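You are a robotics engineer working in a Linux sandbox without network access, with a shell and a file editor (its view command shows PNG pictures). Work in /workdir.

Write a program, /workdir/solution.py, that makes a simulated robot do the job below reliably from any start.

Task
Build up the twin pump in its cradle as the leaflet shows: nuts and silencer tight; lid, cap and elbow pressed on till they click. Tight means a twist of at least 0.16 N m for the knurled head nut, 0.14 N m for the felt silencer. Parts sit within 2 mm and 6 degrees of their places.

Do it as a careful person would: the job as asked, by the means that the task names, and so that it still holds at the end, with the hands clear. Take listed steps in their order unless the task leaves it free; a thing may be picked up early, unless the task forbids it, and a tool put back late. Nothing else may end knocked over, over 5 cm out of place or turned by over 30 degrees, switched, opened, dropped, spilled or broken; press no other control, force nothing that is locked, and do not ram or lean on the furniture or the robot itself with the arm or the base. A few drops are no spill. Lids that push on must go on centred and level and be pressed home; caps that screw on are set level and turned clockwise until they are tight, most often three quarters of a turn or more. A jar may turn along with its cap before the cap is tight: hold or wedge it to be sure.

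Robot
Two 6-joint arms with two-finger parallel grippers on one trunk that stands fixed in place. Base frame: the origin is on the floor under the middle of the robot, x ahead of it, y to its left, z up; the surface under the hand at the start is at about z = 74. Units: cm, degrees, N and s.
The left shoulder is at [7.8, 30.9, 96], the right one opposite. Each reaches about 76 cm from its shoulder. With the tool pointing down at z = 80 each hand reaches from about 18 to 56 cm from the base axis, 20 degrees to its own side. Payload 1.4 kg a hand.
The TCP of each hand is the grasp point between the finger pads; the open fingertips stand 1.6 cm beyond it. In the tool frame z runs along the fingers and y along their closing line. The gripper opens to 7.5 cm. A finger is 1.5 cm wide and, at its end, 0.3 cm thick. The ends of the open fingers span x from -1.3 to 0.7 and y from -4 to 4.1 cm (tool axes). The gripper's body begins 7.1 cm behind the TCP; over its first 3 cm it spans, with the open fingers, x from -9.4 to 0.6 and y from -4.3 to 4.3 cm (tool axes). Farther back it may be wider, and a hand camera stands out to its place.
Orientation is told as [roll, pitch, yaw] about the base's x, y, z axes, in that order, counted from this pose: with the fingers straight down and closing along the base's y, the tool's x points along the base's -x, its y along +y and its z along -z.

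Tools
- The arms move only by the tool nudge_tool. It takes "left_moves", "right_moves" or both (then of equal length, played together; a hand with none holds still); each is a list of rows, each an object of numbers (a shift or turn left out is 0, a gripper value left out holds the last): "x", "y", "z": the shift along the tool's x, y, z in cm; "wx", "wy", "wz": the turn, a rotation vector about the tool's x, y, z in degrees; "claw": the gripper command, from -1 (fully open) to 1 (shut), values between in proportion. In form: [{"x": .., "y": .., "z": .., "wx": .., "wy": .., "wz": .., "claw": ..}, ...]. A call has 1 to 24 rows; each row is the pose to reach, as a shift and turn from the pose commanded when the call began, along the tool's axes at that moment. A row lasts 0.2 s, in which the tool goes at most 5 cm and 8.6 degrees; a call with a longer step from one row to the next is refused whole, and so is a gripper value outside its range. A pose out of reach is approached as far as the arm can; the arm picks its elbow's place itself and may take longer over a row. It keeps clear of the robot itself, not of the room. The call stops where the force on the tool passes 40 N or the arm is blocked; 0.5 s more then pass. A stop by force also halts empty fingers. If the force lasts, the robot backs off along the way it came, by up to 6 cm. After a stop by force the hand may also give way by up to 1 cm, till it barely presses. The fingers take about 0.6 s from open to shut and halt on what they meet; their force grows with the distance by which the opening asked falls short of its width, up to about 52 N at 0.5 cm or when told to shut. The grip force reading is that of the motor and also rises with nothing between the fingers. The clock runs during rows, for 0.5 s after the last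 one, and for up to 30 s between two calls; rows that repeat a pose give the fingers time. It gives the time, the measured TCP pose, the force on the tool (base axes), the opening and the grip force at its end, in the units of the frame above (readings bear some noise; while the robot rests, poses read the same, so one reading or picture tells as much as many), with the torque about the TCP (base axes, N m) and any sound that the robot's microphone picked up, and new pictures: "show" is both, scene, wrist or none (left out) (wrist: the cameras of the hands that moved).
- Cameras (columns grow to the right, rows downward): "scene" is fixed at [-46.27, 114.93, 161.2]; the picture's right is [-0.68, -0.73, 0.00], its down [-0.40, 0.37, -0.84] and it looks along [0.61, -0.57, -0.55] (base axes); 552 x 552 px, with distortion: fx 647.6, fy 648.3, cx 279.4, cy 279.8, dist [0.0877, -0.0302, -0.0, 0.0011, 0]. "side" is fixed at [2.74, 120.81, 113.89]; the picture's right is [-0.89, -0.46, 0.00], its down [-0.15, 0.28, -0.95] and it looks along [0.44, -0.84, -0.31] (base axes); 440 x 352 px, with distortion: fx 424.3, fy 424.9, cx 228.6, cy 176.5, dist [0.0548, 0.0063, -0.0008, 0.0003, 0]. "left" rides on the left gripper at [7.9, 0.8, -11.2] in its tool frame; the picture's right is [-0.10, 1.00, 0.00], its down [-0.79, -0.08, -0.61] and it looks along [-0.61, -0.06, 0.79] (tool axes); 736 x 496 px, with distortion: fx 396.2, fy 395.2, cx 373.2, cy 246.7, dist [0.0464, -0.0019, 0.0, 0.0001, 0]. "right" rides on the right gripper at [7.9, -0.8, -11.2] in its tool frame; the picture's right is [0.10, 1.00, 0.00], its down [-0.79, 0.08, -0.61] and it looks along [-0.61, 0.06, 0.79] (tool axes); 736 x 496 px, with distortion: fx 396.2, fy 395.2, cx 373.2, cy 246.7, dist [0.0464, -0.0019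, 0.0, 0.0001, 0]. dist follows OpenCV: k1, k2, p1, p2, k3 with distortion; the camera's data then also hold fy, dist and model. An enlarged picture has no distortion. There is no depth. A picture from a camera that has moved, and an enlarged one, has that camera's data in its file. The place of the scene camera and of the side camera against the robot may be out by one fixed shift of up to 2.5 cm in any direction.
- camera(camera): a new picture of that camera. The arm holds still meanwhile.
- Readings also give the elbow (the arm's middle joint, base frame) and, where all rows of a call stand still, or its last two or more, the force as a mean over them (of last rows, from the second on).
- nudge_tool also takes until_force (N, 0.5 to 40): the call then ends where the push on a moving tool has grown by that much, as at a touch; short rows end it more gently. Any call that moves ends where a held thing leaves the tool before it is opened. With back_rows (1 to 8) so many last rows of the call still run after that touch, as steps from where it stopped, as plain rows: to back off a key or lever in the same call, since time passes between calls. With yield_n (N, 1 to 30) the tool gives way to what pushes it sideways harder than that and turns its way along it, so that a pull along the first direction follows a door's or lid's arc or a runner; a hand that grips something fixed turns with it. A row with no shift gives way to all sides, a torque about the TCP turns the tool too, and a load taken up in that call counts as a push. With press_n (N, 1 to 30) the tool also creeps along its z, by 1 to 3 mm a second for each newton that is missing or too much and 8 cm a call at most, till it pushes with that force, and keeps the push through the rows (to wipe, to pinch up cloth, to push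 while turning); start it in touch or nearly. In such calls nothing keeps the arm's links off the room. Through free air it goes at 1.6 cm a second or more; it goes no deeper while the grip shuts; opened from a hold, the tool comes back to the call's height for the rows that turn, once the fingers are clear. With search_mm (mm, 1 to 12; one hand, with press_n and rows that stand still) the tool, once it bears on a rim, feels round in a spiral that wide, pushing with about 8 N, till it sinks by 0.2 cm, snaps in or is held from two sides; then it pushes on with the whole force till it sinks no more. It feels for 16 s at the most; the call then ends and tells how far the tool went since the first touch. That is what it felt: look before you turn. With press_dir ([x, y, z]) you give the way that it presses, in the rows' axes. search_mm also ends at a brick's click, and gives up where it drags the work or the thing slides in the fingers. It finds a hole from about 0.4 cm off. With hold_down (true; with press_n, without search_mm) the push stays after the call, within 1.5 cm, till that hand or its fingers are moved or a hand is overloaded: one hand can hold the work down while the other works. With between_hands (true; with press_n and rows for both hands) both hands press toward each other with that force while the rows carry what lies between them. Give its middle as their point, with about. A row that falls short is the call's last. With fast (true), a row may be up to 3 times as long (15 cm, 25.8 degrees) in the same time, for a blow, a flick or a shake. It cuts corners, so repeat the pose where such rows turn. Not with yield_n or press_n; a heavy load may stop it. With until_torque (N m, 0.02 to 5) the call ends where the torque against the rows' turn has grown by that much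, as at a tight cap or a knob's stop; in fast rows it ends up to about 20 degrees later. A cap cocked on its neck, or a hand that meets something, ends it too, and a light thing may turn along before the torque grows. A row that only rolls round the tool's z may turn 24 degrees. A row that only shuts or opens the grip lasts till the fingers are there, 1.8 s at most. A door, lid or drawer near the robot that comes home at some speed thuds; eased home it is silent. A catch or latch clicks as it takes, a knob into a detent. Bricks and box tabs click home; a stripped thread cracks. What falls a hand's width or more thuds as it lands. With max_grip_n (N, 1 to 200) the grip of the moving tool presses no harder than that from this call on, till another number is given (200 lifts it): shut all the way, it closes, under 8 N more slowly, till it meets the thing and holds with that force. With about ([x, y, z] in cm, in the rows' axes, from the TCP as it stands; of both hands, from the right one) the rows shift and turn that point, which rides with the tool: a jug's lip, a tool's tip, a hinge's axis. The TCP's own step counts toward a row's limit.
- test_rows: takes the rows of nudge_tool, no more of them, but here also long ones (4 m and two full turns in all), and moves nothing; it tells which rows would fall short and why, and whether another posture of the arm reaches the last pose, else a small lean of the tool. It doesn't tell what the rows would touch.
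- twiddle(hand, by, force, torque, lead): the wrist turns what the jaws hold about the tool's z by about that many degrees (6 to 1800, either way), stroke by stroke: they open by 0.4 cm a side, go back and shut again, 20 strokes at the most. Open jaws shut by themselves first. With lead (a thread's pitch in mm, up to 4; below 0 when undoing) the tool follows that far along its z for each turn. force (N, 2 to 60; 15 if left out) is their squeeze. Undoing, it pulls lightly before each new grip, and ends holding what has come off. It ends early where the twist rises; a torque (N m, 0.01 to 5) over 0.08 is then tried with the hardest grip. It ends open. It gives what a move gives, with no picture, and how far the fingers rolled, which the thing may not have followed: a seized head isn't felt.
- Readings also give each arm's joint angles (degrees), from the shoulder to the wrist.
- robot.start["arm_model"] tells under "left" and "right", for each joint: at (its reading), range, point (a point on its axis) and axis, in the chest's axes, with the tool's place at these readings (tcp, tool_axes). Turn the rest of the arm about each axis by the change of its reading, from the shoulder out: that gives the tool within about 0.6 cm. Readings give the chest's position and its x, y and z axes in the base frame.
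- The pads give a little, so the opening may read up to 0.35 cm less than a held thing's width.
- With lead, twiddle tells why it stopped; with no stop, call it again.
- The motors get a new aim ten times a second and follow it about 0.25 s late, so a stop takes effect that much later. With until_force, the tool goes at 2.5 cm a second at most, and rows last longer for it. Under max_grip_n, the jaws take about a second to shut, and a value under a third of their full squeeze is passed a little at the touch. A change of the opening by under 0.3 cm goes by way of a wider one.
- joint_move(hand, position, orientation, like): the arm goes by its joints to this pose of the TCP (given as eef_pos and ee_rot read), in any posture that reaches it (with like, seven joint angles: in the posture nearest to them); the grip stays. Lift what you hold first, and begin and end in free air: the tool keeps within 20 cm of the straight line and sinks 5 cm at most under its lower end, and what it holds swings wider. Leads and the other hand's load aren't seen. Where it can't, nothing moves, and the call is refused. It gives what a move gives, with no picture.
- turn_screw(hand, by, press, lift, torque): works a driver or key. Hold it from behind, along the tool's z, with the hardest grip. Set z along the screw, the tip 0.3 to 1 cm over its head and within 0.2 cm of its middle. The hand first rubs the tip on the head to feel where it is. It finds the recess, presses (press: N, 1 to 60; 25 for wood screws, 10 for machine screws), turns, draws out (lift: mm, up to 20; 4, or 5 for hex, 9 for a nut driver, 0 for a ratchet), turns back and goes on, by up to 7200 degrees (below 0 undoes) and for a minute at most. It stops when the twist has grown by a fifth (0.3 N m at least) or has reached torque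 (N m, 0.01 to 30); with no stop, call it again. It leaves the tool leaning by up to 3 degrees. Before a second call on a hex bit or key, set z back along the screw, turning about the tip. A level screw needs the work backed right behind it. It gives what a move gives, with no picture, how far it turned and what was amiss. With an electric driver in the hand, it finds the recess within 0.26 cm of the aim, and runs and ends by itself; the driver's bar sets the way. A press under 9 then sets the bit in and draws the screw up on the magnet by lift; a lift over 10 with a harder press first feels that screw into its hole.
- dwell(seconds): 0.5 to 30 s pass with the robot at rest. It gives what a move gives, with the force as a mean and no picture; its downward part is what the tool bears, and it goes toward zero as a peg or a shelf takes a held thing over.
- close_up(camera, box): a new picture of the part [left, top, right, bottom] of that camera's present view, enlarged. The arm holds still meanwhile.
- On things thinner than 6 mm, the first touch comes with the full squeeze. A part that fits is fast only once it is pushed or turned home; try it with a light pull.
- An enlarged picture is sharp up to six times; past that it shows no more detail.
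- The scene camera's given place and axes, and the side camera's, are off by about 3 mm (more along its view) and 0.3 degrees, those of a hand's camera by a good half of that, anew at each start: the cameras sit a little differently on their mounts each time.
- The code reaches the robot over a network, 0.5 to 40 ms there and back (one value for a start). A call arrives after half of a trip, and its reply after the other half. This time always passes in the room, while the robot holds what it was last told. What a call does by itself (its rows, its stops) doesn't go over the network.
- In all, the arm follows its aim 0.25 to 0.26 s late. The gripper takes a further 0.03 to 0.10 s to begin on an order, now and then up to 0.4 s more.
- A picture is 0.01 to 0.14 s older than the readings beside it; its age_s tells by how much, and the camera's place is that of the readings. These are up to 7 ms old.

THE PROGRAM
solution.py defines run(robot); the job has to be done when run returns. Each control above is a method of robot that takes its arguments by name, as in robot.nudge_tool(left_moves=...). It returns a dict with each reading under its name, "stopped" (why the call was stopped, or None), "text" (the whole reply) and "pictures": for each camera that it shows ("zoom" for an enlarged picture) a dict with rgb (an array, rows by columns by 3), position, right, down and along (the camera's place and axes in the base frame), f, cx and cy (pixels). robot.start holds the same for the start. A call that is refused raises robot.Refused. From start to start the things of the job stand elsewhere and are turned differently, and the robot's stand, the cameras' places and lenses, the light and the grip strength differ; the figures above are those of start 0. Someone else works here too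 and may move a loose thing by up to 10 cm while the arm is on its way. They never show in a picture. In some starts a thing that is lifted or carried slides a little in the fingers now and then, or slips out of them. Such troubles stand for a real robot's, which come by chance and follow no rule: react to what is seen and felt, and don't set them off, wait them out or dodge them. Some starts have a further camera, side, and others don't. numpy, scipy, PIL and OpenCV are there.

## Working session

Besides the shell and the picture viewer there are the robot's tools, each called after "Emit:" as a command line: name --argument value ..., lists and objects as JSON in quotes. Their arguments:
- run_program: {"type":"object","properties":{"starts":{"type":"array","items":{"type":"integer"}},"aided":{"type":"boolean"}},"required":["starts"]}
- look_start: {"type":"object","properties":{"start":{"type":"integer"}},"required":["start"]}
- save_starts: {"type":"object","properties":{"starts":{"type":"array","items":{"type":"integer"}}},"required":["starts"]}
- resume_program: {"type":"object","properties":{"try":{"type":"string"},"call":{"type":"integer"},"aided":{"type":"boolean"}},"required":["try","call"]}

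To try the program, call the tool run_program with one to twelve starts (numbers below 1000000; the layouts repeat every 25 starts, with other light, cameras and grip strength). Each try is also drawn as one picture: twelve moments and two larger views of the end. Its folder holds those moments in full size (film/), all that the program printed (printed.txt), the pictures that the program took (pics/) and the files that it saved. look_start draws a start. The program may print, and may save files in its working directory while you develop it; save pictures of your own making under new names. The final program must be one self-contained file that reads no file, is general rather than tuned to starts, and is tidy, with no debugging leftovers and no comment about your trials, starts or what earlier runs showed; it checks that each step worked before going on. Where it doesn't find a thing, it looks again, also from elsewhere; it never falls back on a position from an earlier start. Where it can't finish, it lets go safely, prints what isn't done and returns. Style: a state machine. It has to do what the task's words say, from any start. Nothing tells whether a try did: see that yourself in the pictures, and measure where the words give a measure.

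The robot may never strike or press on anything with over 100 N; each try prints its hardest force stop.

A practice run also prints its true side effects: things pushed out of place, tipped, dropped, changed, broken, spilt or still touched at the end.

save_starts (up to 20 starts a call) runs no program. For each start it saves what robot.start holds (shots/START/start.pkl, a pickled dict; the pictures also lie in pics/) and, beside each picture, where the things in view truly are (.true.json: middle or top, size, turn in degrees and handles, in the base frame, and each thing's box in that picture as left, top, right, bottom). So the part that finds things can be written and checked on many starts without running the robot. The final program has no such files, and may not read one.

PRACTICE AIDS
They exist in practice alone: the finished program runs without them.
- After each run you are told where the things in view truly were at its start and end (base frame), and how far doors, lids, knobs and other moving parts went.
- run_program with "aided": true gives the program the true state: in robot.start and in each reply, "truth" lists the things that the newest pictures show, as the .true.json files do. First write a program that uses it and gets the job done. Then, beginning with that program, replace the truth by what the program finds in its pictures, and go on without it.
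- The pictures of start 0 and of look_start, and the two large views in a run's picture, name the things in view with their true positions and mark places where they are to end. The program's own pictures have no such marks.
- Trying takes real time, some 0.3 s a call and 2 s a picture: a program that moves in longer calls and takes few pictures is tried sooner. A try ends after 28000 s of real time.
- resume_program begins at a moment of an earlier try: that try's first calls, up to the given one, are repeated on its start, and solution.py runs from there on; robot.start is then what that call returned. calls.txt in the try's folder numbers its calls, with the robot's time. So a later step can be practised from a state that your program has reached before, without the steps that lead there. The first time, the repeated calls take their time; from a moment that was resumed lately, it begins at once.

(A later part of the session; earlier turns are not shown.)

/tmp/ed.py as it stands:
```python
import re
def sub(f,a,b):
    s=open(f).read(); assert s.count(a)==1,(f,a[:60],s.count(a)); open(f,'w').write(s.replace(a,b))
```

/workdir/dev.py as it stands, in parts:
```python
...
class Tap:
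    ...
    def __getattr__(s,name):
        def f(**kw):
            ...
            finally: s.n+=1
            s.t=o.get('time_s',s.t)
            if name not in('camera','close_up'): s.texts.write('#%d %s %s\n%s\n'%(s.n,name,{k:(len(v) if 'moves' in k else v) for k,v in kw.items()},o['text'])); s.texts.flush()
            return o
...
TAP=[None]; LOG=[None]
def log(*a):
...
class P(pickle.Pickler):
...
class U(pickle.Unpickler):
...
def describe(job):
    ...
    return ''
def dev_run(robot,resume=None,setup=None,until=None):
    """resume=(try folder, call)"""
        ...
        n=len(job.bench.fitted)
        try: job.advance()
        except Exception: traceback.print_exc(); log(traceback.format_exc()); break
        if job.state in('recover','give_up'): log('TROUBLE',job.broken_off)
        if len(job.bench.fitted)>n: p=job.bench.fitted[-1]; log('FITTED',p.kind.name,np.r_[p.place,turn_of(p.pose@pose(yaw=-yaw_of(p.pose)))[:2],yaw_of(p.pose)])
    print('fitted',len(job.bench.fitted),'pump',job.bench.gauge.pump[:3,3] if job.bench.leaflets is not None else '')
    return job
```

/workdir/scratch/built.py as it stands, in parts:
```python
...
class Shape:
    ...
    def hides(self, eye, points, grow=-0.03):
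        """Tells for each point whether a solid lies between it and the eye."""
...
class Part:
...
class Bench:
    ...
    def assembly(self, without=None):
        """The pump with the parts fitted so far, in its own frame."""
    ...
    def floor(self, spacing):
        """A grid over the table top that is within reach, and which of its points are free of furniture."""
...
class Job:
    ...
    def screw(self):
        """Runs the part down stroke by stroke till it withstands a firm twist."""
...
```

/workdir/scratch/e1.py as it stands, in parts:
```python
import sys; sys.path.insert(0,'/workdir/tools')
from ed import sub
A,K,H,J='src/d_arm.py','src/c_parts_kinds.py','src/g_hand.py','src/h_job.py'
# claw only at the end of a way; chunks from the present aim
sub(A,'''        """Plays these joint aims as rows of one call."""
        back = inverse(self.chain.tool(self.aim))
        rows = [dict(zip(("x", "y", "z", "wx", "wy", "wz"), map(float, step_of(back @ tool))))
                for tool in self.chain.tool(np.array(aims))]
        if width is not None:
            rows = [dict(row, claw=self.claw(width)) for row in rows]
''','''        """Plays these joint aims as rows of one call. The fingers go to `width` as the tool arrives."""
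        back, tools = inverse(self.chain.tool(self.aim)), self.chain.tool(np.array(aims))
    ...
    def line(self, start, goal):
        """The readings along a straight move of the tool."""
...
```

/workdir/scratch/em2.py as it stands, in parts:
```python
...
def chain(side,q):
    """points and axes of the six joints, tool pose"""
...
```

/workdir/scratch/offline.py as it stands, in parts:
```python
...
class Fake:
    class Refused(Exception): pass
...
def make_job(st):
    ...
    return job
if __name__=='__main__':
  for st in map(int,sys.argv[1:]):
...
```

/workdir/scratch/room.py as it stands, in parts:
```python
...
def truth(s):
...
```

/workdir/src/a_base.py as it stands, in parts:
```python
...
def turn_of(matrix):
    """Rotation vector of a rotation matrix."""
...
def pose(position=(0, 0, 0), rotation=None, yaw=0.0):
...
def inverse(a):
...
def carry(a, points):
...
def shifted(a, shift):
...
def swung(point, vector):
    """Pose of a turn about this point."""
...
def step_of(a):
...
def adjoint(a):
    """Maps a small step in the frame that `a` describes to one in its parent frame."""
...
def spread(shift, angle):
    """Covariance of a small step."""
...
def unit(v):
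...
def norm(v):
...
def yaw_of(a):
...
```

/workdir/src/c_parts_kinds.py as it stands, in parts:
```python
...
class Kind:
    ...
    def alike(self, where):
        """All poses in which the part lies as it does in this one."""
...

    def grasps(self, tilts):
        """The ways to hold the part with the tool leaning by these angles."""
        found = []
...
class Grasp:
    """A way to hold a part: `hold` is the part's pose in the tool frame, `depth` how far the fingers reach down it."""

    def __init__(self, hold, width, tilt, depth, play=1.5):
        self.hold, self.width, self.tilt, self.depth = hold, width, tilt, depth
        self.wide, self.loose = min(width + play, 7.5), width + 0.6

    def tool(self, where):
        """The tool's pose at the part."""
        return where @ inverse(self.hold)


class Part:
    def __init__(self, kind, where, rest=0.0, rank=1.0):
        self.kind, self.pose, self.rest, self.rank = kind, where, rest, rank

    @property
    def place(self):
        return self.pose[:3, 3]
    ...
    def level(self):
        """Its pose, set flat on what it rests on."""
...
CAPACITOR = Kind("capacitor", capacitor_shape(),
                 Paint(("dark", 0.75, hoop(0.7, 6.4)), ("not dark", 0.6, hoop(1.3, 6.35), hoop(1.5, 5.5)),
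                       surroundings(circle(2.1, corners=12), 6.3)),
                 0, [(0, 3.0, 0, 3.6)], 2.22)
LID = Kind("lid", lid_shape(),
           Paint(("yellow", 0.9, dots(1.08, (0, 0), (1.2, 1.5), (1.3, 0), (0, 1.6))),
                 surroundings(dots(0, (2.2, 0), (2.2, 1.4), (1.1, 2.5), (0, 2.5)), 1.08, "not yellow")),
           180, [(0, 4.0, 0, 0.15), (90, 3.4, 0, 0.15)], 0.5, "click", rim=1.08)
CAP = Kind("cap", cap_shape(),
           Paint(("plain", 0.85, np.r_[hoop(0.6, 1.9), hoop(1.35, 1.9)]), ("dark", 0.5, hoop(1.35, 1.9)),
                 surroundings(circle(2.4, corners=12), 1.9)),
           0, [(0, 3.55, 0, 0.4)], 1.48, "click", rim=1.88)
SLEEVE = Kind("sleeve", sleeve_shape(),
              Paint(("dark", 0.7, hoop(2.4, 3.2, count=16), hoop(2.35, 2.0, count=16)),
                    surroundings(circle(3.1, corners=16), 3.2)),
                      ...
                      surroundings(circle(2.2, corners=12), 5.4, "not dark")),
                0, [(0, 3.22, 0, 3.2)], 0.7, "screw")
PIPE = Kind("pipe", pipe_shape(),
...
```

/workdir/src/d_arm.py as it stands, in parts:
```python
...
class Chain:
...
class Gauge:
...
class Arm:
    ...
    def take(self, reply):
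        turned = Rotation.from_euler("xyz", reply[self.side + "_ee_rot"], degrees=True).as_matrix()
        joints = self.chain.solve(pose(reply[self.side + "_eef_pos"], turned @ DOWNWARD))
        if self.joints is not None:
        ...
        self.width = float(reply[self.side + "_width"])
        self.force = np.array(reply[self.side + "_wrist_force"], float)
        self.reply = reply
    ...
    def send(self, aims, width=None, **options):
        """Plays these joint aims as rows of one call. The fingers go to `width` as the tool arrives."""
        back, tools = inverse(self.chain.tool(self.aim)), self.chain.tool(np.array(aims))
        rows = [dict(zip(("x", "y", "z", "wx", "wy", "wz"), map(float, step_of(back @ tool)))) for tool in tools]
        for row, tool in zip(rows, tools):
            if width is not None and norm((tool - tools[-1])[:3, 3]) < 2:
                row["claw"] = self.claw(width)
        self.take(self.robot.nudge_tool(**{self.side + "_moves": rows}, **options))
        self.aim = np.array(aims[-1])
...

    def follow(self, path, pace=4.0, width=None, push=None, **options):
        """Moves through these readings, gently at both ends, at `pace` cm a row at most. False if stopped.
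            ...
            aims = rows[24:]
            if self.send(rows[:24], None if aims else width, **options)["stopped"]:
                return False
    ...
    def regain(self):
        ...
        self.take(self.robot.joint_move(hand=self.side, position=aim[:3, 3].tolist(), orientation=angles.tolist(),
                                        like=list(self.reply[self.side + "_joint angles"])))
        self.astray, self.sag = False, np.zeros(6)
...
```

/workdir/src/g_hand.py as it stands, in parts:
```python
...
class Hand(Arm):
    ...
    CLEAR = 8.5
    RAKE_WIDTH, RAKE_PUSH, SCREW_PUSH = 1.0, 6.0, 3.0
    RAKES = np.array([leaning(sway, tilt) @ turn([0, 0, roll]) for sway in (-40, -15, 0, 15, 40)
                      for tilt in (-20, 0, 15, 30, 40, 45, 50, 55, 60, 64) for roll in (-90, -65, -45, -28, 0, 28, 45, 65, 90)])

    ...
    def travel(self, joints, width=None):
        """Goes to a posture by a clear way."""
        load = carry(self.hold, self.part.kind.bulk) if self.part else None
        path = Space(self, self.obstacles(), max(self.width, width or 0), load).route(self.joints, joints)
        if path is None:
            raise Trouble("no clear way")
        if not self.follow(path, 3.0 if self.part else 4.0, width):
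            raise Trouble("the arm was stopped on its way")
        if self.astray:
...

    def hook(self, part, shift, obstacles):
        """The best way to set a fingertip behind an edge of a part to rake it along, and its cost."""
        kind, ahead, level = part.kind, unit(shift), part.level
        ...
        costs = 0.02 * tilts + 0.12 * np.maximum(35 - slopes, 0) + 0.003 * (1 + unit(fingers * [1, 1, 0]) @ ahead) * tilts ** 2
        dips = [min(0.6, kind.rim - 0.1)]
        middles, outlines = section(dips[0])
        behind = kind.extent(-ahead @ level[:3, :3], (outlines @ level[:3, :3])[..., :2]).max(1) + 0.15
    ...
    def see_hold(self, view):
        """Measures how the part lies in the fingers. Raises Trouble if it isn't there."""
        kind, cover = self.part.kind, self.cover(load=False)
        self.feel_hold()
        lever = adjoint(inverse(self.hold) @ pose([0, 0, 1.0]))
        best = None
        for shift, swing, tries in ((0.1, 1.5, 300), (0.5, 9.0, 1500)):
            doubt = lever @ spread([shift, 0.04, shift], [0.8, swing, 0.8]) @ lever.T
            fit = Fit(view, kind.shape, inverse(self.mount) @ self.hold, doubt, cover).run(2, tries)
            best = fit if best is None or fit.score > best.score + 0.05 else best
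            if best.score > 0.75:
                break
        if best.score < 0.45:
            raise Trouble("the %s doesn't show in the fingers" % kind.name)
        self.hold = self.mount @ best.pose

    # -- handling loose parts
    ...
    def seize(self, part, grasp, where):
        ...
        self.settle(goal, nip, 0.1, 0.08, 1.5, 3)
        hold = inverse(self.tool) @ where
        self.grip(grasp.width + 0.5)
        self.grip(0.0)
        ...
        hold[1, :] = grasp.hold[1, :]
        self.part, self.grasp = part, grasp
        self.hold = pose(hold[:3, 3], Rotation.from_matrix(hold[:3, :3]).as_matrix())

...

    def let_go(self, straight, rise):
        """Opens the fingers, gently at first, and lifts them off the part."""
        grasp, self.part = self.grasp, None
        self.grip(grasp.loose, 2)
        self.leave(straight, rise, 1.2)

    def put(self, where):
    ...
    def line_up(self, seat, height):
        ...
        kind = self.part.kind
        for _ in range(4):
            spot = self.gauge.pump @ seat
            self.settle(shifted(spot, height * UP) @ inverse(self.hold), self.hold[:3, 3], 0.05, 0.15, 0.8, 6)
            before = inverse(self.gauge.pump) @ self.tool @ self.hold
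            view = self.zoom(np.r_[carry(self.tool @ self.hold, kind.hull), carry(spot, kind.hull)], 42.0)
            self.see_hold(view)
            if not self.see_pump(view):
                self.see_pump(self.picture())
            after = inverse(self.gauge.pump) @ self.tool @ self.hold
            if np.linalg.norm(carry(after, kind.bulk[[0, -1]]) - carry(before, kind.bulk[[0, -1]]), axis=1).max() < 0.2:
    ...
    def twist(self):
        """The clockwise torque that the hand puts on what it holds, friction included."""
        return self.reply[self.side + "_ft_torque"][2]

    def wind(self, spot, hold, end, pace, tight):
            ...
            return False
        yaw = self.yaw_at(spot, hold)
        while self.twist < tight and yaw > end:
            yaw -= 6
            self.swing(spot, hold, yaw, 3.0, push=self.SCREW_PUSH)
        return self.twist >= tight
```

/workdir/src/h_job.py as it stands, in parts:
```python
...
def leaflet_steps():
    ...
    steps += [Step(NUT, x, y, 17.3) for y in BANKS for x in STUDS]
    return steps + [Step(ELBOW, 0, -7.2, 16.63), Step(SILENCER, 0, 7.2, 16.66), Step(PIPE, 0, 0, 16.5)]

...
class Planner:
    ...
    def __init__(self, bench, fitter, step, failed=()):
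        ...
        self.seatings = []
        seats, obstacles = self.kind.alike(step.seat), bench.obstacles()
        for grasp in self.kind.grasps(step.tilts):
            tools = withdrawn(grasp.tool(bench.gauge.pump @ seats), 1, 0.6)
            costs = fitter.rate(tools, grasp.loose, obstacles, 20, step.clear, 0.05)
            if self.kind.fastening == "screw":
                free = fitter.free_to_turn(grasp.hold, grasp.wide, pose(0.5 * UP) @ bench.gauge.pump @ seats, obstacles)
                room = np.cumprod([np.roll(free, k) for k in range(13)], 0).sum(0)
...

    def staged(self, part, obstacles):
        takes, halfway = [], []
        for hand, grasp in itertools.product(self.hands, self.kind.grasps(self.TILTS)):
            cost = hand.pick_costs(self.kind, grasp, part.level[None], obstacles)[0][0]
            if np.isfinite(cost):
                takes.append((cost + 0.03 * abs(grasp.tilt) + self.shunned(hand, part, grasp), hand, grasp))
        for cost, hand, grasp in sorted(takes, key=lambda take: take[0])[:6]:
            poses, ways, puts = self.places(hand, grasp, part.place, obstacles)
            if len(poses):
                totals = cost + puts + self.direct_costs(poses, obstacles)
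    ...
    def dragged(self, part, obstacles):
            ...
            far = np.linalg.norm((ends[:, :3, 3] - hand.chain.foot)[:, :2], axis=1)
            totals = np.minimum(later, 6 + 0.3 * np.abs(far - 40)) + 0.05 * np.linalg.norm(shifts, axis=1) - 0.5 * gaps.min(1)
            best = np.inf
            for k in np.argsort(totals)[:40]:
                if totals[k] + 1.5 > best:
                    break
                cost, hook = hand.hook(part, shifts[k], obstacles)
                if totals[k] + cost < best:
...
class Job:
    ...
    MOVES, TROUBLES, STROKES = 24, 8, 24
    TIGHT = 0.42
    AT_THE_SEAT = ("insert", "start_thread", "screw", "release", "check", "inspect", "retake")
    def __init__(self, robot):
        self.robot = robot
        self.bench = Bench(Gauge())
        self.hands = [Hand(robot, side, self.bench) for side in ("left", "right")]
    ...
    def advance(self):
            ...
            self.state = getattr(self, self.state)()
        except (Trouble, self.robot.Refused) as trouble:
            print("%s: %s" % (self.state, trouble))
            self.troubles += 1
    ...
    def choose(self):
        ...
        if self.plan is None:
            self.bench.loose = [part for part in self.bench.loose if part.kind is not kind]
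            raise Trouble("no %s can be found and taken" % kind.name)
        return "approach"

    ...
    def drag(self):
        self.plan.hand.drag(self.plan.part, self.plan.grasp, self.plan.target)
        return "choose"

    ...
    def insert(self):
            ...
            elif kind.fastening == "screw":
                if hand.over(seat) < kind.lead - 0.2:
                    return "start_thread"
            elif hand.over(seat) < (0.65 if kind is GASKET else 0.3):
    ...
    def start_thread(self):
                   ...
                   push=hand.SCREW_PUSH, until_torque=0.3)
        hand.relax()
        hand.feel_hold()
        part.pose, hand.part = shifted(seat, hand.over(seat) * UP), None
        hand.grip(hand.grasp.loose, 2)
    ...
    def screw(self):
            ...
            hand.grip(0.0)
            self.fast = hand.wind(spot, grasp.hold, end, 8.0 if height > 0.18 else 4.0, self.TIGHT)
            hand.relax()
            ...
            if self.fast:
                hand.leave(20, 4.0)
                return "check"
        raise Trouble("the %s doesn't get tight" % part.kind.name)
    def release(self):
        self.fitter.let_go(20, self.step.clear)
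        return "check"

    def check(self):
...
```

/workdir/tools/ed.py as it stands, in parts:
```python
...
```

```bash
cd /workdir && cat > scratch/e2.py <<'EOF'
import sys; sys.path.insert(0,'/workdir/tools')
from ed import sub
A,K,H,J='src/d_arm.py','src/c_parts_kinds.py','src/g_hand.py','src/h_job.py'
sub(A,'''        """Plays these joint aims as rows of one call. The fingers go to `width` as the tool arrives."""
        back, tools = inverse(self.chain.tool(self.aim)), self.chain.tool(np.array(aims))
        rows = [dict(zip(("x", "y", "z", "wx", "wy", "wz"), map(float, step_of(back @ tool)))) for tool in tools]
        for row, tool in zip(rows, tools):
            if width is not None and norm((tool - tools[-1])[:3, 3]) < 2:
                row["claw"] = self.claw(width)
''','''        """Plays these joint aims as rows of one call."""
        back = inverse(self.chain.tool(self.aim))
        rows = [dict(zip(("x", "y", "z", "wx", "wy", "wz"), map(float, step_of(back @ tool))))
                for tool in self.chain.tool(np.array(aims))]
        if width is not None:
            rows = [dict(row, claw=self.claw(width)) for row in rows]
''')
sub(A,'self.send(rows[:24], None if aims else width, **options)','self.send(rows[:24], **options)')
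sub(A,'def follow(self, path, pace=4.0, width=None, push=None, **options):','def follow(self, path, pace=4.0, push=None, **options):')
sub(H,'''        """Goes to a posture by a clear way."""
        load = carry(self.hold, self.part.kind.bulk) if self.part else None
        path = Space(self, self.obstacles(), max(self.width, width or 0), load).route(self.joints, joints)
        if path is None:
            raise Trouble("no clear way")
        if not self.follow(path, 3.0 if self.part else 4.0, width):
''','''        """Goes to a posture by a clear way. The fingers first go to `width`, where nothing is in their way."""
        obstacles = self.obstacles()
        if width is not None and abs(width - self.width) > 0.2:
            if min(Space(self, obstacles, each).gaps(self.joints[None])[0] for each in np.linspace(self.width, width, 4)) < 0.5:
                self.back_off()
            self.grip(width)
        load = carry(self.hold, self.part.kind.bulk) if self.part else None
        path = Space(self, obstacles, self.width, load).route(self.joints, joints)
        if path is None:
            raise Trouble("no clear way")
        if not self.follow(path, 3.0 if self.part else 4.0):
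''')
sub(H,'''    def let_go(self, straight, rise):
        """Opens the fingers, gently at first, and lifts them off the part."""
        grasp, self.part = self.grasp, None
        self.grip(grasp.loose, 2)
        self.leave(straight, rise, 1.2)
''','''    def lift_off(self, part):
        """Lifts the open fingers straight up from a part on the pump, till they are above it and above the studs."""
        top = BED + max(part.place[2] + part.kind.height, 18.3)
        self.leave(20, top + 2.2 - carry(self.tool, self.TIPS)[2], 1.3)
''')
sub(J,'''        self.fitter.let_go(20, self.step.clear)
        return "check"
''','''        hand, part = self.fitter, self.plan.part
        part.pose, hand.part = self.plan.target, None
        hand.grip(hand.grasp.loose, 2)
        hand.lift_off(part)
        return "check"
''')
sub(J,'''                hand.leave(20, 4.0)
''','''                hand.lift_off(part)
''')
# hold
sub(H,'''        kind, cover = self.part.kind, self.cover(load=False)
        self.feel_hold()
        lever = adjoint(inverse(self.hold) @ pose([0, 0, 1.0]))
        best = None
        for shift, swing, tries in ((0.1, 1.5, 300), (0.5, 9.0, 1500)):
            doubt = lever @ spread([shift, 0.04, shift], [0.8, swing, 0.8]) @ lever.T
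            fit = Fit(view, kind.shape, inverse(self.mount) @ self.hold, doubt, cover).run(2, tries)
            best = fit if best is None or fit.score > best.score + 0.05 else best
            if best.score > 0.75:
                break
        if best.score < 0.45:
            raise Trouble("the %s doesn't show in the fingers" % kind.name)
        self.hold = self.mount @ best.pose
''','''        kind, cover = self.part.kind, self.cover(load=False).add(self.bench.assembly(), inverse(self.camera) @ self.gauge.pump)
        self.feel_hold()
        lever = adjoint(inverse(self.hold) @ pose([0, 0, 1.0]))

        def fitted(shift, swing, tries):
            doubt = lever @ spread([shift, 0.04, shift], [0.8, swing, 0.8]) @ lever.T
            return Fit(view, kind.shape, inverse(self.mount) @ self.hold, doubt, cover).run(2, tries)
        fit = fitted(0.1, 1.5, 300)
        if fit.score < 0.78:
            slid = fitted(0.5, 9.0, 1500)
            if slid.score > max(fit.score + 0.08, 0.65) and slid.count > 0.75 * fit.count:
                fit = slid
        if fit.score < 0.45:
            raise Trouble("the %s doesn't show in the fingers" % kind.name)
        self.hold = self.mount @ fit.pose
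''')
sub(H,'''            if not self.see_pump(view):
                self.see_pump(self.picture())
''','''            if not (self.see_pump(view) or self.see_pump(self.picture())):
                raise Trouble("the pump doesn't show under the %s" % kind.name)
''')
sub(H,'''        for _ in range(4):
            spot = self.gauge.pump @ seat
''','''        for _ in range(4):
            if norm(turn_of(inverse(self.grasp.hold) @ self.hold)) > 14:
                raise Trouble("the %s lies askew in the fingers" % kind.name)
            spot = self.gauge.pump @ seat
''')
# sway
sub(K,'''    def grasps(self, tilts):
        """The ways to hold the part with the tool leaning by these angles."""''','''    def grasps(self, tilts):
        """The ways to hold the part with the tool leaning by these angles about its closing line."""''')
sub(K,'''    """A way to hold a part: `hold` is the part's pose in the tool frame, `depth` how far the fingers reach down it."""

    def __init__(self, hold, width, tilt, depth, play=1.5):
        self.hold, self.width, self.tilt, self.depth = hold, width, tilt, depth
        self.wide, self.loose = min(width + play, 7.5), width + 0.6

    def tool(self, where):
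        """The tool's pose at the part."""
        return where @ inverse(self.hold)
''','''    """A way to hold a part: `hold` is the part's pose in the tool frame, `depth` how far the fingers reach down it.

    With `sway`, the tool comes at the part leaning toward one finger, and the part squares up as the fingers shut.
    """

    def __init__(self, hold, width, tilt, depth, play=1.5, sway=0.0):
        self.hold, self.width, self.tilt, self.depth, self.sway = hold, width, tilt, depth, sway
        self.wide, self.loose = min(width + play, 7.5), width + 0.6
        self.aside = swung(np.array([0, 0, 1.3]), [sway, 0, 0])

    def swayed(self, sway):
        return Grasp(self.hold, self.width, self.tilt, self.depth, sway=sway)

    def tool(self, where):
        """The tool's pose at the part."""
        return pose(UP * np.radians(abs(self.sway)) * (self.wide / 2 - 0.4)) @ where @ inverse(self.hold) @ self.aside
''')
sub(H,'''        hold = inverse(self.tool) @ where
        self.grip(grasp.width + 0.5)''','''        hold = grasp.aside @ inverse(self.tool) @ where
        self.grip(grasp.width + 0.5)''')
sub(J,'''        takes, halfway = [], []
        for hand, grasp in itertools.product(self.hands, self.kind.grasps(self.TILTS)):
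            cost = hand.pick_costs(self.kind, grasp, part.level[None], obstacles)[0][0]
            if np.isfinite(cost):
                takes.append((cost + 0.03 * abs(grasp.tilt) + self.shunned(hand, part, grasp), hand, grasp))
        for cost, hand, grasp in sorted(takes, key=lambda take: take[0])[:6]:
            poses, ways, puts = self.places(hand, grasp, part.place, obstacles)
''','''        grasps, halfway = self.kind.grasps(self.TILTS), []
        takes = self.takes(part, grasps, obstacles) or self.takes(
            part, [grasp.swayed(sway) for grasp in grasps if grasp.width < 3.6 for sway in (-8, 8)], obstacles)
        for cost, hand, grasp in takes[:6]:
            poses, ways, puts = self.places(hand, grasp.swayed(0), part.place, obstacles)
''')
sub(J,'''    def staged(self, part, obstacles):''','''    def takes(self, part, grasps, obstacles):
        """Which hands can take the part with which of these grasps, and at what cost; the best first."""
        takes = [(hand.pick_costs(self.kind, grasp, part.level[None], obstacles)[0][0] + 0.03 * abs(grasp.tilt)
                  + self.shunned(hand, part, grasp), hand, grasp) for hand in self.hands for grasp in grasps]
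        return sorted((take for take in takes if np.isfinite(take[0])), key=lambda take: take[0])

    def staged(self, part, obstacles):''')
sub(H,'''        self.part, self.grasp = part, grasp
''','''        self.part, self.grasp = part, grasp.swayed(0)
''')
sub(J,'''            totals = np.minimum(later, 6 + 0.3 * np.abs(far - 40)) + 0.05 * np.linalg.norm(shifts, axis=1) - 0.5 * gaps.min(1)
''','''            hemmed = 9 - obstacles.gaps(ends[:, :3, 3] + 10 * UP, 0.0, 9.0)
            totals = np.minimum(later, 6 + 0.3 * np.abs(far - 40) + hemmed) + 0.05 * np.linalg.norm(shifts, axis=1) - 0.5 * gaps.min(1)
''')
# seatings: the camera must see the part
sub(J,'''            if self.kind.fastening == "screw":
                free =''','''            for k, eye in enumerate((inverse(bench.gauge.pump) @ tools @ fitter.mount)[:, :3, 3]):
                if np.isfinite(costs[k]):
                    costs[k] += 8 * assembly.hides(eye, carry(shifted(seats[k], (self.kind.lead + 0.5) * UP), self.kind.hull), 0.3).mean()
            if self.kind.fastening == "screw":
                free =''')
sub(J,'''        seats, obstacles = self.kind.alike(step.seat), bench.obstacles()
''','''        seats, obstacles, assembly = self.kind.alike(step.seat), bench.obstacles(), bench.assembly()
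''')
# threads
sub(J,'Step(SILENCER, 0, 7.2, 16.66)','Step(SILENCER, 0, 7.2, 16.75)')
sub(K,'0, [(0, 3.22, 0, 3.2)], 0.7, "screw")','0, [(0, 3.22, 0, 3.2)], 0.72, "screw")')
sub(J,'''                if hand.over(seat) < kind.lead - 0.2:
                    return "start_thread"''','''                if hand.over(seat) < kind.lead - 0.17:
                    return "start_thread"''')
sub(J,'''        hand.relax()
        hand.feel_hold()
        part.pose, hand.part''','''        height = hand.over(seat)
        hand.relax()
        hand.feel_hold()
        if height > part.kind.lead - 0.15:
            raise Trouble("the %s hasn't caught its thread" % part.kind.name)
        part.pose, hand.part''')
sub(J,'''8.0 if height > 0.18 else 4.0, self.TIGHT)''','''8.0 if height > 0.24 else 4.0, self.TIGHT)''')
sub(J,'TIGHT = 0.42','TIGHT = 0.48')
sub(H,'''        yaw = self.yaw_at(spot, hold)
        while self.twist < tight and yaw > end:
            yaw -= 6
            self.swing(spot, hold, yaw, 3.0, push=self.SCREW_PUSH)
        return self.twist >= tight''','''        yaw, stride = self.yaw_at(spot, hold), 3.5
        while self.twist < tight and yaw > end - 6:
            self.swing(spot, hold, yaw - stride, 3.0, push=self.SCREW_PUSH)
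            before, yaw = yaw, self.yaw_at(spot, hold)
            stride = 6.0 if before - yaw > stride - 1.5 and self.twist < 0.33 else min(stride + 0.5, 4.5)
            if before - yaw < 0.3 and self.twist < tight and stride == 4.5:
                break
        return self.twist >= tight''')
sub(J,'''            self.bench.loose = [part for part in self.bench.loose if part.kind is not kind]
''','''            self.bench.loose = [part for part in self.bench.loose if part.kind is not kind]
            self.troubles += 2
''')
EOF
./py scratch/e2.py; grep -n "def wind" -A16 src/g_hand.py; grep -n "def swing" -A8 src/g_hand.py
```

```text
441:    def wind(self, spot, hold, end, pace, tight):
442-        """One clockwise stroke as far as the yaw `end`. True if the twist has risen to `tight` on the way."""
443-        if self.swing(spot, hold, end, pace, push=self.SCREW_PUSH, until_torque=0.25) and self.twist < tight:
444-            return False
445-        yaw, stride = self.yaw_at(spot, hold), 3.5
446-        while self.twist < tight and yaw > end - 6:
447-            self.swing(spot, hold, yaw - stride, 3.0, push=self.SCREW_PUSH)
448-            before, yaw = yaw, self.yaw_at(spot, hold)
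449-            stride = 6.0 if before - yaw > stride - 1.5 and self.twist < 0.33 else min(stride + 0.5, 4.5)
450-            if before - yaw < 0.3 and self.twist < tight and stride == 4.5:
451-                break
452-        return self.twist >= tight
430:    def swing(self, spot, hold, yaw, pace, **options):
431-        """Turns the hand about the upright line through the spot. False if it was stopped."""
432-        now = self.yaw_at(spot, hold)
433-        poses = upright_poses(spot[None, :3, 3], np.linspace(now, yaw, int(abs(yaw - now) / 3) + 2)[1:], spot[2, 3])
434-        return self.follow(self.joints_for(poses @ inverse(hold)), pace, fast=pace > 4, **options)
435-
436-    @property
437-    def twist(self):
438-        """The clockwise torque that the hand puts on what it holds, friction included."""
```

```bash
cd /workdir && cat > scratch/e3.py <<'EOF'
import sys,re; sys.path.insert(0,'/workdir/tools')
from ed import sub
A,K,H,J='src/d_arm.py','src/c_parts_kinds.py','src/g_hand.py','src/h_job.py'
s=open(H).read(); i=s.index('    def wind(')
open(H,'w').write(s[:i]+'''    def wind(self, spot, hold, end, pace):
        """One clockwise stroke as far as the yaw `end`. True if the part has become tight on the way.

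        The twist that counts as tight leaves room for the friction that the reading includes.
        """
        if self.swing(spot, hold, end, pace, push=self.SCREW_PUSH, until_torque=0.25) and self.twist < self.FIRM:
            return False
        stride, firm = 4.0, 0
        for _ in range(14):
            yaw = self.yaw_at(spot, hold)
            if yaw < end - 9:
                break
            self.swing(spot, hold, yaw - stride, 3.0, push=self.SCREW_PUSH)
            stride, firm = np.clip(yaw - self.yaw_at(spot, hold) + 1.5, 4.0, 6.0), firm + (self.twist > self.FIRM)
            if self.twist > self.TIGHT or firm > 5:
                return True
        return False
''')
sub(H,'''    RAKE_WIDTH, RAKE_PUSH, SCREW_PUSH = 1.0, 6.0, 3.0
''','''    RAKE_WIDTH, RAKE_PUSH, SCREW_PUSH = 1.0, 6.0, 3.0
    FIRM, TIGHT = 0.37, 0.48
''')
sub(J,'    TIGHT = 0.48\n','')
sub(J,'8.0 if height > 0.24 else 4.0, self.TIGHT)','8.0 if height > 0.24 else 4.0)')
sub(J,'''        except (Trouble, self.robot.Refused) as trouble:
            print("%s: %s" % (self.state, trouble))''','''        except self.mishaps as trouble:
            print("%s: %s" % (self.state, trouble))''')
sub(J,'''            except (Trouble, self.robot.Refused) as trouble:
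                print("the %s hand''','''            except self.mishaps as trouble:
                print("the %s hand''')
sub(J,'''        self.robot = robot
        self.bench = Bench''','''        self.robot, self.mishaps = robot, (Trouble, robot.Refused, ArithmeticError, LookupError, ValueError)
        self.bench = Bench''')
EOF
./py scratch/e3.py; cat > scratch/s6c.py <<'EOF'
from dev import *
job=U(open('/workdir/runs/026_start6/ck/534.pkl','rb')).load()
t=time.time(); p=Planner(job.bench,job.fitter,job.step).plan(); job.plan=p; job.state='approach'; print(describe(job),p.grasp.sway,p.grasp.width,time.time()-t)
for r in ('026_start2/ck/1557','026_start16/ck/1445','026_start17/ck/1469','026_start8/ck/1783'):
    job=U(open('/workdir/runs/%s.pkl'%r,'rb')).load()
    t=time.time(); P=Planner(job.bench,job.fitter,job.step); p=P.plan(); job.plan=p; job.state='approach'
    print([(round(c,1),g.tilt,(inverse(job.bench.gauge.pump)@g.tool(job.bench.gauge.pump@s)@job.fitter.mount)[1,3].round()) for c,g,s in P.seatings],describe(job),time.time()-t)
EOF
./py scratch/s6c.py
```

```text
left reed valve at [51.5 13.6] tilt 15 cost 3.9 -> [31.5 -2.8] 8 1.2 3.650770902633667
[(np.float64(0.8), 0, np.float64(-8.0)), (np.float64(1.7), 10, np.float64(-10.0)), (np.float64(4.3), 20, np.float64(11.0))] left pipe at [29.4 20.5] tilt 10 cost 3.1 -> seat 0.14643096923828125
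[(np.float64(0.3), 0, np.float64(-8.0)), (np.float64(0.7), 10, np.float64(-10.0)), (np.float64(1.9), 20, np.float64(-11.0))] left pipe at [23.5 23.4] tilt 0 cost 1.0 -> seat 0.14928793907165527
[(np.float64(0.3), 0, np.float64(-8.0)), (np.float64(0.7), 10, np.float64(-10.0)), (np.float64(1.2), 20, np.float64(-11.0))] right pipe at [ 28.4 -28.8] tilt 10 cost 1.7 -> seat 0.14940166473388672
[(np.float64(0.9), 0, np.float64(-8.0)), (np.float64(1.4), 10, np.float64(-10.0)), (np.float64(1.9), 20, np.float64(-11.0))] right pipe at [ 29.8 -28.6] tilt -25 cost 2.2 -> [ 23.5 -46.8] 1.3387608528137207
```

```bash
cd /workdir && cat > scratch/hid.py <<'EOF'
from offline import *
for st in (2,0,1,8):
    job=make_job(st); b=job.bench; f=job.fitter; out=[]
    for step in job.steps:
        P=Planner(b,f,step); A=b.assembly()
        out.append(step.kind.name[:3]+':'+','.join('%d/%.0f'%(g.tilt,100*A.hides((inverse(b.gauge.pump)@withdrawn(g.tool(b.gauge.pump@s),1,.6)@f.mount)[:3,3],carry(shifted(s,(step.kind.lead+.5)*UP),step.kind.hull),.3).mean()) for c,g,s in P.seatings))
        b.fitted.append(Part(step.kind,step.seat))
    print(st,*out)
EOF
./py scratch/hid.py; (./py scratch/offline.py 0 1 2 3 4 5 6 7 8 9 10 11 12 > /tmp/o1.txt 2>&1 &  ./py scratch/offline.py 13 14 15 16 17 18 19 20 21 22 23 24 > /tmp/o2.txt 2>&1; wait); cat /tmp/o1.txt /tmp/o2.txt
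```

```text
2 cap:0/0,10/0,20/0 lid:0/0,10/0,20/0,0/0,10/0,20/25 cap:0/0,10/0,20/0 sle:0/8,10/18,20/18 sle:0/18,10/18,20/18 val:0/0,10/0,20/0 val:10/0,20/0 ree:0/0,10/0,20/0,0/0,10/12,20/30 ree:0/0,10/0,20/0,0/0,10/12,20/30 gas:0/0,10/0,20/0 gas:0/0,10/0,20/0 bla:0/0,10/0,20/0 sil:10/0,20/0 nut:0/0,10/0,20/0,30/0,40/0 nut:0/0,10/0,20/0,30/0,40/0 nut:0/0,10/0,20/0,30/0,40/0 nut:0/0,10/0,20/0,30/0,40/0 elb:0/0,0/0,10/0,20/0,30/0,40/0,10/0,20/0,30/0,40/13 sil:0/0,10/0,20/0,30/0,40/0 pip:0/0,10/0,20/37
0 cap:0/0,10/0,20/0 lid:0/0,10/0,20/0,0/0,10/0,20/25 cap:0/0,10/0,20/0 sle:0/8,10/18,20/18 sle:0/8,10/18,20/18 val:0/0,10/0,20/0 val:0/0,10/0,20/0 ree:0/0,10/0,20/0,0/0,10/12,20/30 ree:0/0,10/0,20/0,0/0,10/12,20/30 gas:0/0,10/0,20/0 gas:0/0,10/0,20/0 bla:0/0,10/0,20/0 sil:0/0,10/0,20/0 nut:0/0,10/0,20/0,30/0,40/0 nut:0/0,10/0,20/0,30/0,40/0 nut:0/0,10/0,20/0,30/0,40/0 nut:0/0,10/0,20/0,30/0,40/0 elb:0/0,0/0,10/0,10/0,20/0,20/0,30/0,40/0,0/0,10/0,20/0,30/0,40/13 sil:0/0,10/0,20/0,30/0,40/0 pip:0/0,10/0,20/0
1 cap:0/0,10/0,20/0 lid:0/0,10/0,20/0,0/0,10/0,20/25 cap:0/0,10/0,20/0 sle:0/8,10/18,20/18 sle:0/8,10/18,20/18 val:0/0,10/0,20/0 val:0/0,10/0,20/0 ree:0/0,10/0,20/0,0/0,10/12,20/30 ree:0/0,10/0,20/0,0/0,10/12,20/30 gas:0/0,10/0,20/0 gas:0/0,10/0,20/0 bla:0/0,10/0,20/0 sil:0/0,10/0,20/0 nut:0/0,10/0,20/0,30/0,40/0 nut:0/0,10/0,20/0,30/0,40/0 nut:0/0,10/0,20/0,30/0,40/0 nut:0/0,10/0,20/0,30/0,40/0 elb:0/0,0/0,10/0,10/0,20/0,20/0,30/0,40/0,0/0,10/0,20/0,30/0,40/13 sil:0/0,10/0,20/0,30/0,40/0 pip:0/0,10/0,20/0
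8 cap:0/0,10/0,20/0 lid:0/0,10/0,20/0,0/0,10/0,20/25 cap:0/0,10/0,20/0 sle:0/8,10/18,20/18 sle:0/8,10/18,20/18 val:0/0,10/0,20/0 val:0/0,10/0,20/0 ree:0/0,10/0,20/0,0/0,10/12,20/30 ree:0/0,10/0,20/0,0/0,10/12,20/30 gas:0/0,10/0,20/0 gas:0/0,10/0,20/0 bla:0/0,10/0,20/0 sil:0/0,10/0,20/0 nut:0/0,10/0,20/0,30/0,40/0 nut:0/0,10/0,20/0,30/0,40/0 nut:0/0,10/0,20/0,30/0,40/0 nut:0/0,10/0,20/0,30/0,40/0 elb:0/0,0/0,10/0,10/0,20/0,20/0,30/0,40/0,0/0,10/0,20/0,30/0,40/1 sil:0/0,10/0,20/0,30/0,40/0 pip:0/0,10/0,20/0
0 [38. 26.] s:gasR5 s:silR0 d:nutL50(r70,10,d0.6 c3) 12s/3
1 [43. 31.] s:reeL35 s:gasL25 s:gasR20 s:blaL40 s:nutR0 s:nutR0 19s/4
2 [43. 21.] s:capL45 s:sleL30 s:valL25 s:gasR15 s:blaL5 s:silR-5 15s/2
3 [43. 21.] s:capL35 d:valL30(r60,10,d0.6 c3) s:valL25 s:gasR15 d:blaL60(r73,10,d0.3 c5) s:blaL40 s:silR0 28s/13
4 [43. 21.] s:sleL35 s:gasR15 s:blaL35 s:silR5 s:nutR40 12s/2
5 [43. 31.] s:sleL25 s:gasL25 s:gasR20 d:blaL45(r69,10,d0.3 c4) s:blaL30 s:silR25 s:nutL-10 s:nutL-20 29s/6
6 [43. 21.] s:sleL30 s:valR0 d:valL45(r66,7,d0.6 c2) s:valL30 s:reeR0 s:reeR50 s:gasR15 d:blaL50(r74,10,d0.2 c7) s:blaL40 s:silR0 32s/5
7 [43. 21.] s:capL30 s:sleL35 s:valL35 s:reeL30 s:gasR15 s:blaL45 s:silR0 s:nutR35 17s/2
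8 [ 43. -29.] s:capR35 s:gasL0 s:gasR50 d:blaR50(r71,10,d0.3 c14) d:blaR30(r61,10,d0.6 c0) s:silR20 s:nutL20 36s/16
9 [43. 21.] s:capL45 s:sleR15 s:valR40 d:valL45(r62,10,d0.6 c1) s:reeR0 s:reeR30 s:gasR15 d:blaL40(r60,10,d0.6 c1) s:silL0 20s/3
10 [38. 26.] s:capL25 s:sleL25 s:reeL-30 s:gasR5 s:blaL45 s:silR0 s:nutR5 18s/2
11 [43. 26.] s:capL30 s:sleR20 s:sleL25 d:valL40(r64,10,d0.6 c13) d:valL30(r58,7,d0.6 c1) s:gasR15 s:silR0 26s/9
12 [43. 21.] s:sleL30 s:reeR15 s:gasR15 s:blaL50 s:silR0 s:nutR30 18s/2
13 [43. 21.] s:capL40 s:sleR0 s:valL25 d:reeR30(r56,10,d0.6 c2) s:reeR0 s:gasR15 d:blaL45(r61,10,d0.6 c1) d:nutL64(r74,10,d0.6 c22) d:nutL50(r70,10,d0.6 c3) 33s/9
14 [38. 26.] s:gasR5 d:blaL45(r68,10,d0.3 c13) d:blaL30(r58,10,d0.6 c0) s:nutR-20 s:nutL-20 18s/4
15 [43. 21.] s:capL30 s:sleL35 s:valL0 s:reeR0 s:gasR15 d:blaL45(r68,10,d0.3 c13) d:blaL30(r58,7,d0.6 c0) s:silR20 19s/3
16 [38. 26.] s:sleL35 s:valL30 d:valL0(r29,5,d0.6 c-1) s:reeR-20 s:gasR5 d:blaL50(r72,10,d0.3 c14) d:blaL45(r62,10,d0.6 c1) s:silR0 25s/7
17 [ 43. -29.] s:valR30 s:gasL0 s:gasR50 s:blaL0 s:nutL25 d:nutR55(r71,7,d0.6 c4) 19s/4
18 [38. 26.] s:valR0 d:valL30(r55,5,d0.6 c-0) s:gasR5 d:blaL55(r73,10,d0.3 c16) d:blaL50(r65,10,d0.6 c11) d:blaL30(r55,5,d0.6 c-0) s:silR-15 s:nutR40 36s/14
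19 [43. 21.] s:sleR0 d:valL40(r60,10,d0.6 c0) d:valL45(r65,7,d0.6 c3) s:valL40 s:gasR15 d:blaL45(r64,10,d0.6 c3) s:blaL30 s:silR0 s:nutR-15 27s/5
20 [43. 21.] s:sleR30 s:reeL25 s:gasR15 s:blaL40 s:silR0 13s/3
21 [43. 21.] s:sleL25 s:valR40 s:gasR15 d:blaL45(r67,10,d0.6 c3) s:blaL35 s:silR0 s:nutR30 18s/3
22 [38. 26.] s:sleL35 s:gasR5 s:blaL35 s:silR0 12s/2
23 [43. 21.] s:valR0 s:gasR15 d:blaL50(r69,10,d0.3 c4) s:blaL40 d:silR30(r55,5,d0.6 c-0) 14s/3
24 [43. 26.] s:valL40 d:valL20(r25,5,d0.6 c-0) s:reeL25 s:gasR15 d:blaL60(r73,10,d0.3 c16) s:blaL50 36s/15
```

```bash
cd /workdir && cat > scratch/e4.py <<'EOF'
import sys,re; sys.path.insert(0,'/workdir/tools')
from ed import sub
A,K,H,J='src/d_arm.py','src/c_parts_kinds.py','src/g_hand.py','src/h_job.py'
sub(J,'''                    costs[k] += 8 * assembly.hides(eye, carry(shifted(seats[k], (self.kind.lead + 0.5) * UP), self.kind.hull), 0.3).mean()
''','''                    hidden = assembly.hides(eye, carry(seats[k], self.kind.hull) + (self.kind.lead + 0.5) * UP, 0.3).mean()
                    costs[k] += 8 * hidden if hidden < 0.27 else np.inf
''')
sub(H,'''    def hook(self, part, shift, obstacles):
        """The best way to set a fingertip behind an edge of a part to rake it along, and its cost."""''','''    def hook(self, part, shift, obstacles, shunned):
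        """The best way to set a fingertip behind an edge of a part to rake it along, and its cost.

        Ways like the `shunned` ones cost more.
        """''')
sub(H,'''        dips = [min(0.6, kind.rim - 0.1)]
''','''        for hook in shunned:
            costs += 3 * (Rotation.from_matrix(hook.tool(level)[:3, :3].T @ rotations).magnitude() < 0.35)
        dips = [min(0.6, kind.rim - 0.1)]
''')
sub(J,'''            best = np.inf
''','''            best, shunned = np.inf, [plan.grasp for plan in self.failed if plan.hand is hand and plan.then == "drag"]
''')
sub(J,'hand.hook(part, shifts[k], obstacles)','hand.hook(part, shifts[k], obstacles, shunned)')
sub(J,'''        self.plan.hand.drag(self.plan.part, self.plan.grasp, self.plan.target)
''','''        plan, before = self.plan, self.plan.part.place
        plan.hand.drag(plan.part, plan.grasp, plan.target)
        if (plan.part.place - before) @ unit(plan.target) < 0.7:
            self.failed.append(plan)
''')
EOF
./py scratch/e4.py; cat > scratch/dry.py <<'EOF'
"""kinematic dry run of the whole job: no pictures, ideal contacts"""
from offline import *
import offline, traceback
class Dry(Fake):
    def __init__(s,st):
        Fake.__init__(s,st); s.t=0; s.n=0; s.job=None; s.w={'left':7.5,'right':7.5}; s.tq=0.1
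    def reply(s):
        o={'stopped':None,'text':'','time_s':s.t}
        for h in s.job.hands:
            T=s.cmd[h.side]; o[h.side+'_eef_pos']=T[:3,3]; o[h.side+'_ee_rot']=Rotation.from_matrix(T[:3,:3]@DOWNWARD).as_euler('xyz',degrees=True)
            o[h.side+'_width']=s.w[h.side]; o[h.side+'_wrist_force']=[0,0,0]; o[h.side+'_ft_torque']=[0,0,s.tq]; o[h.side+'_joint angles']=[0]*7
        return o
    def nudge_tool(s,**k):
        side='left' if 'left_moves' in k else 'right'; rows=k[side+'_moves']; T0=s.cmd[side]; last=np.eye(4); h=[h for h in s.job.hands if h.side==side][0]
        if not 1<=len(rows)<=24: raise s.Refused('rows')
        for r in rows:
            P=step(np.array([r[c] for c in('x','y','z','wx','wy','wz')])); d=step_of(inverse(last)@P); f=3 if k.get('fast') else 1; last=P
            if norm(d[:3])>5*f or norm(d[3:])>8.6*f: raise s.Refused('long row')
            if 'claw' in r: s.w[side]=(1-r['claw'])*3.75 or s.job.plan.grasp.width-0.15
            q=h.chain.solve(T0@P)
            if h.chain.slack(q)<-2.1: print('  LIMIT',s.job.state,q)
            if s.job.state not in('take','drag','insert','start_thread','screw','release','stage'):
                g=Space(h,h.obstacles(),s.w[side]).gaps(q[None],1.0,2.0)[0]
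                if g<0.1: print('  TIGHT',s.job.state,s.job.step.kind.name,round(g,2))
        s.cmd[side]=T0@last; s.t+=.5+.2*len(rows); s.n+=1
        return s.reply()
    def joint_move(s,**k): return s.reply()
offline.Fake=Dry
Arm.FRICTION=Arm.FRICTION*1e-3; Arm.PLAY=Arm.PLAY*0; Arm.STIFFNESS=Arm.STIFFNESS*1e3
Hand.picture=Hand.zoom=lambda *a:None
Hand.see_part=Hand.see_pump=lambda *a:True
Hand.see_hold=lambda s,v:s.feel_hold()
def seated(s,part,*a):
    if part.kind.fastening=='screw' and a: part.pose=shifted(part.pose,-.2*UP); s.robot.tq=0.6 if (part.pose-s.robot.job.plan.target)[2,3]<0.1 else 0.1
    return True
Hand.see_seated=seated
def enter(s,seat,depth,limit):
    s.glide(shifted(s.gauge.pump@seat,UP*(s.part.kind.lead-.4)*(s.part.kind.fastening=='screw'))@inverse(s.hold)); s.clicks+=1; s.robot.tq=0.1
Hand.enter=enter; Hand.touch_down=lambda s,g:s.glide(g)
def extra(job,st):
    rng=np.random.default_rng(st+SEED); b=job.bench
    for k in(LID,CAP,ELBOW,SILENCER,NUT,NUT,NUT,NUT,REED,REED,SLEEVE,SLEEVE,PLATE,PLATE,CAPACITOR,GASKET,GASKET):
        if k in job.lacking():
            grid,free=b.floor(1.0); P=grid[free]; P=P[(np.hypot(P[:,0]-6,abs(P[:,1])-30)<(60 if k is not SILENCER else 55))&(P[:,0]>23)]
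            P=P[b.obstacles().gaps(P+UP,k.radius,4)>3.5]
            b.loose.append(Part(k,pose(P[rng.integers(len(P))],yaw=rng.uniform(0,360))))
SEED=int(os.environ.get('SEED',0))
if __name__=='__main__':
  for st in map(int,sys.argv[1:]):
    job=make_job(st); r=job.robot; r.job=job; r.cmd={h.side:h.chain.tool(h.aim) for h in job.hands}; extra(job,st); t0=time.process_time()
    job.state='choose'; job.search=lambda *a:None; job.mishaps=(Trouble,r.Refused); keep=None
    try:
        while job.state:
            keep=[(p.kind.name,(p.place-job.bench.gauge.pump[:3,3])[:2].round(1),round(yaw_of(p.pose))) for p in job.bench.loose if job.steps and p.kind is job.step.kind] or keep
            job.advance()
    except Exception: traceback.print_exc()
    print('==',st,len(job.bench.fitted),keep if job.steps else '','calls',r.n,'t %.0f cpu %.0f'%(r.t,time.process_time()-t0),flush=True)
EOF
timeout 500 ./py scratch/dry.py 8 2>&1 | uniq -c | tail -30
```

```text
      1 The pump is built up.
      1 == 8 20  calls 616 t 965 cpu 122
```

```bash
cd /workdir; (timeout 560 ./py scratch/dry.py 0 1 3 5 2>&1 | uniq -c > /tmp/o1.txt &  timeout 560 ./py scratch/dry.py 6 13 18 24 2>&1 | uniq -c > /tmp/o2.txt ; wait); cat /tmp/o1.txt /tmp/o2.txt | cut -c1-200
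```

```text
      1 The pump is built up.
      1 == 0 20  calls 458 t 729 cpu 48
      1 The pump is built up.
      1 == 1 20  calls 565 t 864 cpu 58
      1 The pump is built up.
      1 == 3 20  calls 548 t 842 cpu 63
      1 The pump is built up.
      1 == 5 20  calls 557 t 854 cpu 57
      1 The pump is built up.
      1 == 6 20  calls 608 t 941 cpu 72
      1 The pump is built up.
      1 == 13 20  calls 622 t 967 cpu 72
      1 The pump is built up.
      1 == 18 20  calls 594 t 910 cpu 74
      1 The pump is built up.
      1 == 24 20  calls 549 t 848 cpu 60
```

```bash
cd /workdir && ./py - <<'EOF'
import sys; sys.path.insert(0,'/workdir/tools')
from ed import sub
sub('dev.py','''            s.t=o.get('time_s',s.t)
''','''            s.t=o.get('time_s',s.t); s.truth=o.get('truth') or s.truth
''')
sub('dev.py','''        try: job.advance()
''','''        job.mishaps=(Trouble,robot.Refused,Bug)
        try: job.advance()
''')
sub('dev.py','''        except Exception: traceback.print_exc(); log(traceback.format_exc()); break
''','''        except Exception:
            traceback.print_exc(limit=-3); log(traceback.format_exc()); job.troubles+=3; job.broken_off=job.state; job.state='recover' if job.troubles<=8 and job.state!='give_up' else None
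''')
sub('dev.py','''def dev_run(''','''class Bug(Exception): pass
def log_truth(job):
    T=TAP[0].truth; T=T.get('things',T) if isinstance(T,dict) else T
    if T: json.dump(T,open('ck/%d.truth.json'%TAP[0].n,'w'),default=lambda x:np.asarray(x).tolist())
def retest(job,plan):
    log('RETEST'); keep=job.plan; job.plan=plan; job.bench.fitted.remove(plan.part)
    try: job.screw(); job.fitter.see_seated(plan.part)
    except Trouble as t: log('RETEST failed',t); job.fitter.back_off()
    job.bench.fitted.append(plan.part); job.plan=keep; log('RETEST end')
RETEST=[False]
def dev_run(''')
sub('dev.py','''yaw_of(p.pose)])
    print(''','''yaw_of(p.pose)]); log_truth(job)
        if len(job.bench.fitted)>n and p.kind is NUT:
            nuts.append(job.plan)
            if RETEST[0] and len(nuts)%2==0: retest(job,nuts[-2])
    print(''')
sub('dev.py','''    t0=time.process_time()
''','''    t0=time.process_time(); nuts=[]
''')
EOF
cat > solution.py <<'EOF'
import sys; sys.path[:0]=['/workdir/scratch','/workdir']
from dev import *
def run(robot):
    dev_run(robot,until=lambda job:len(job.bench.fitted)>=2)
EOF
(SEED=100 timeout 570 ./py scratch/dry.py 2 4 7 9 10 11 12 14 2>&1 | uniq -c > /tmp/o1.txt &  SEED=100 timeout 570 ./py scratch/dry.py 15 16 17 19 20 21 22 23 2>&1 | uniq -c > /tmp/o2.txt ; wait); cat /tmp/o1.txt /tmp/o2.txt | grep -v "built up" | cut -c1-200
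```

```text
      1 == 2 20  calls 534 t 819 cpu 48
      1 == 4 20  calls 562 t 887 cpu 60
      1 == 7 20  calls 602 t 932 cpu 56
      1 == 9 20  calls 608 t 959 cpu 61
      1 == 10 20  calls 549 t 852 cpu 52
      1   TIGHT approach valve plate -0.39
      1   TIGHT approach valve plate -0.29
      1 == 11 20  calls 558 t 869 cpu 61
      1 == 12 20  calls 523 t 812 cpu 48
      1 == 14 20  calls 528 t 813 cpu 70
      1 == 15 20  calls 627 t 959 cpu 71
      1 == 16 20  calls 584 t 908 cpu 63
      1 == 17 20  calls 561 t 875 cpu 54
      1 == 19 20  calls 570 t 889 cpu 63
      1 == 20 20  calls 560 t 876 cpu 52
      1 == 21 20  calls 601 t 937 cpu 64
      1 == 22 20  calls 494 t 774 cpu 46
      1 == 23 20  calls 544 t 869 cpu 63
```

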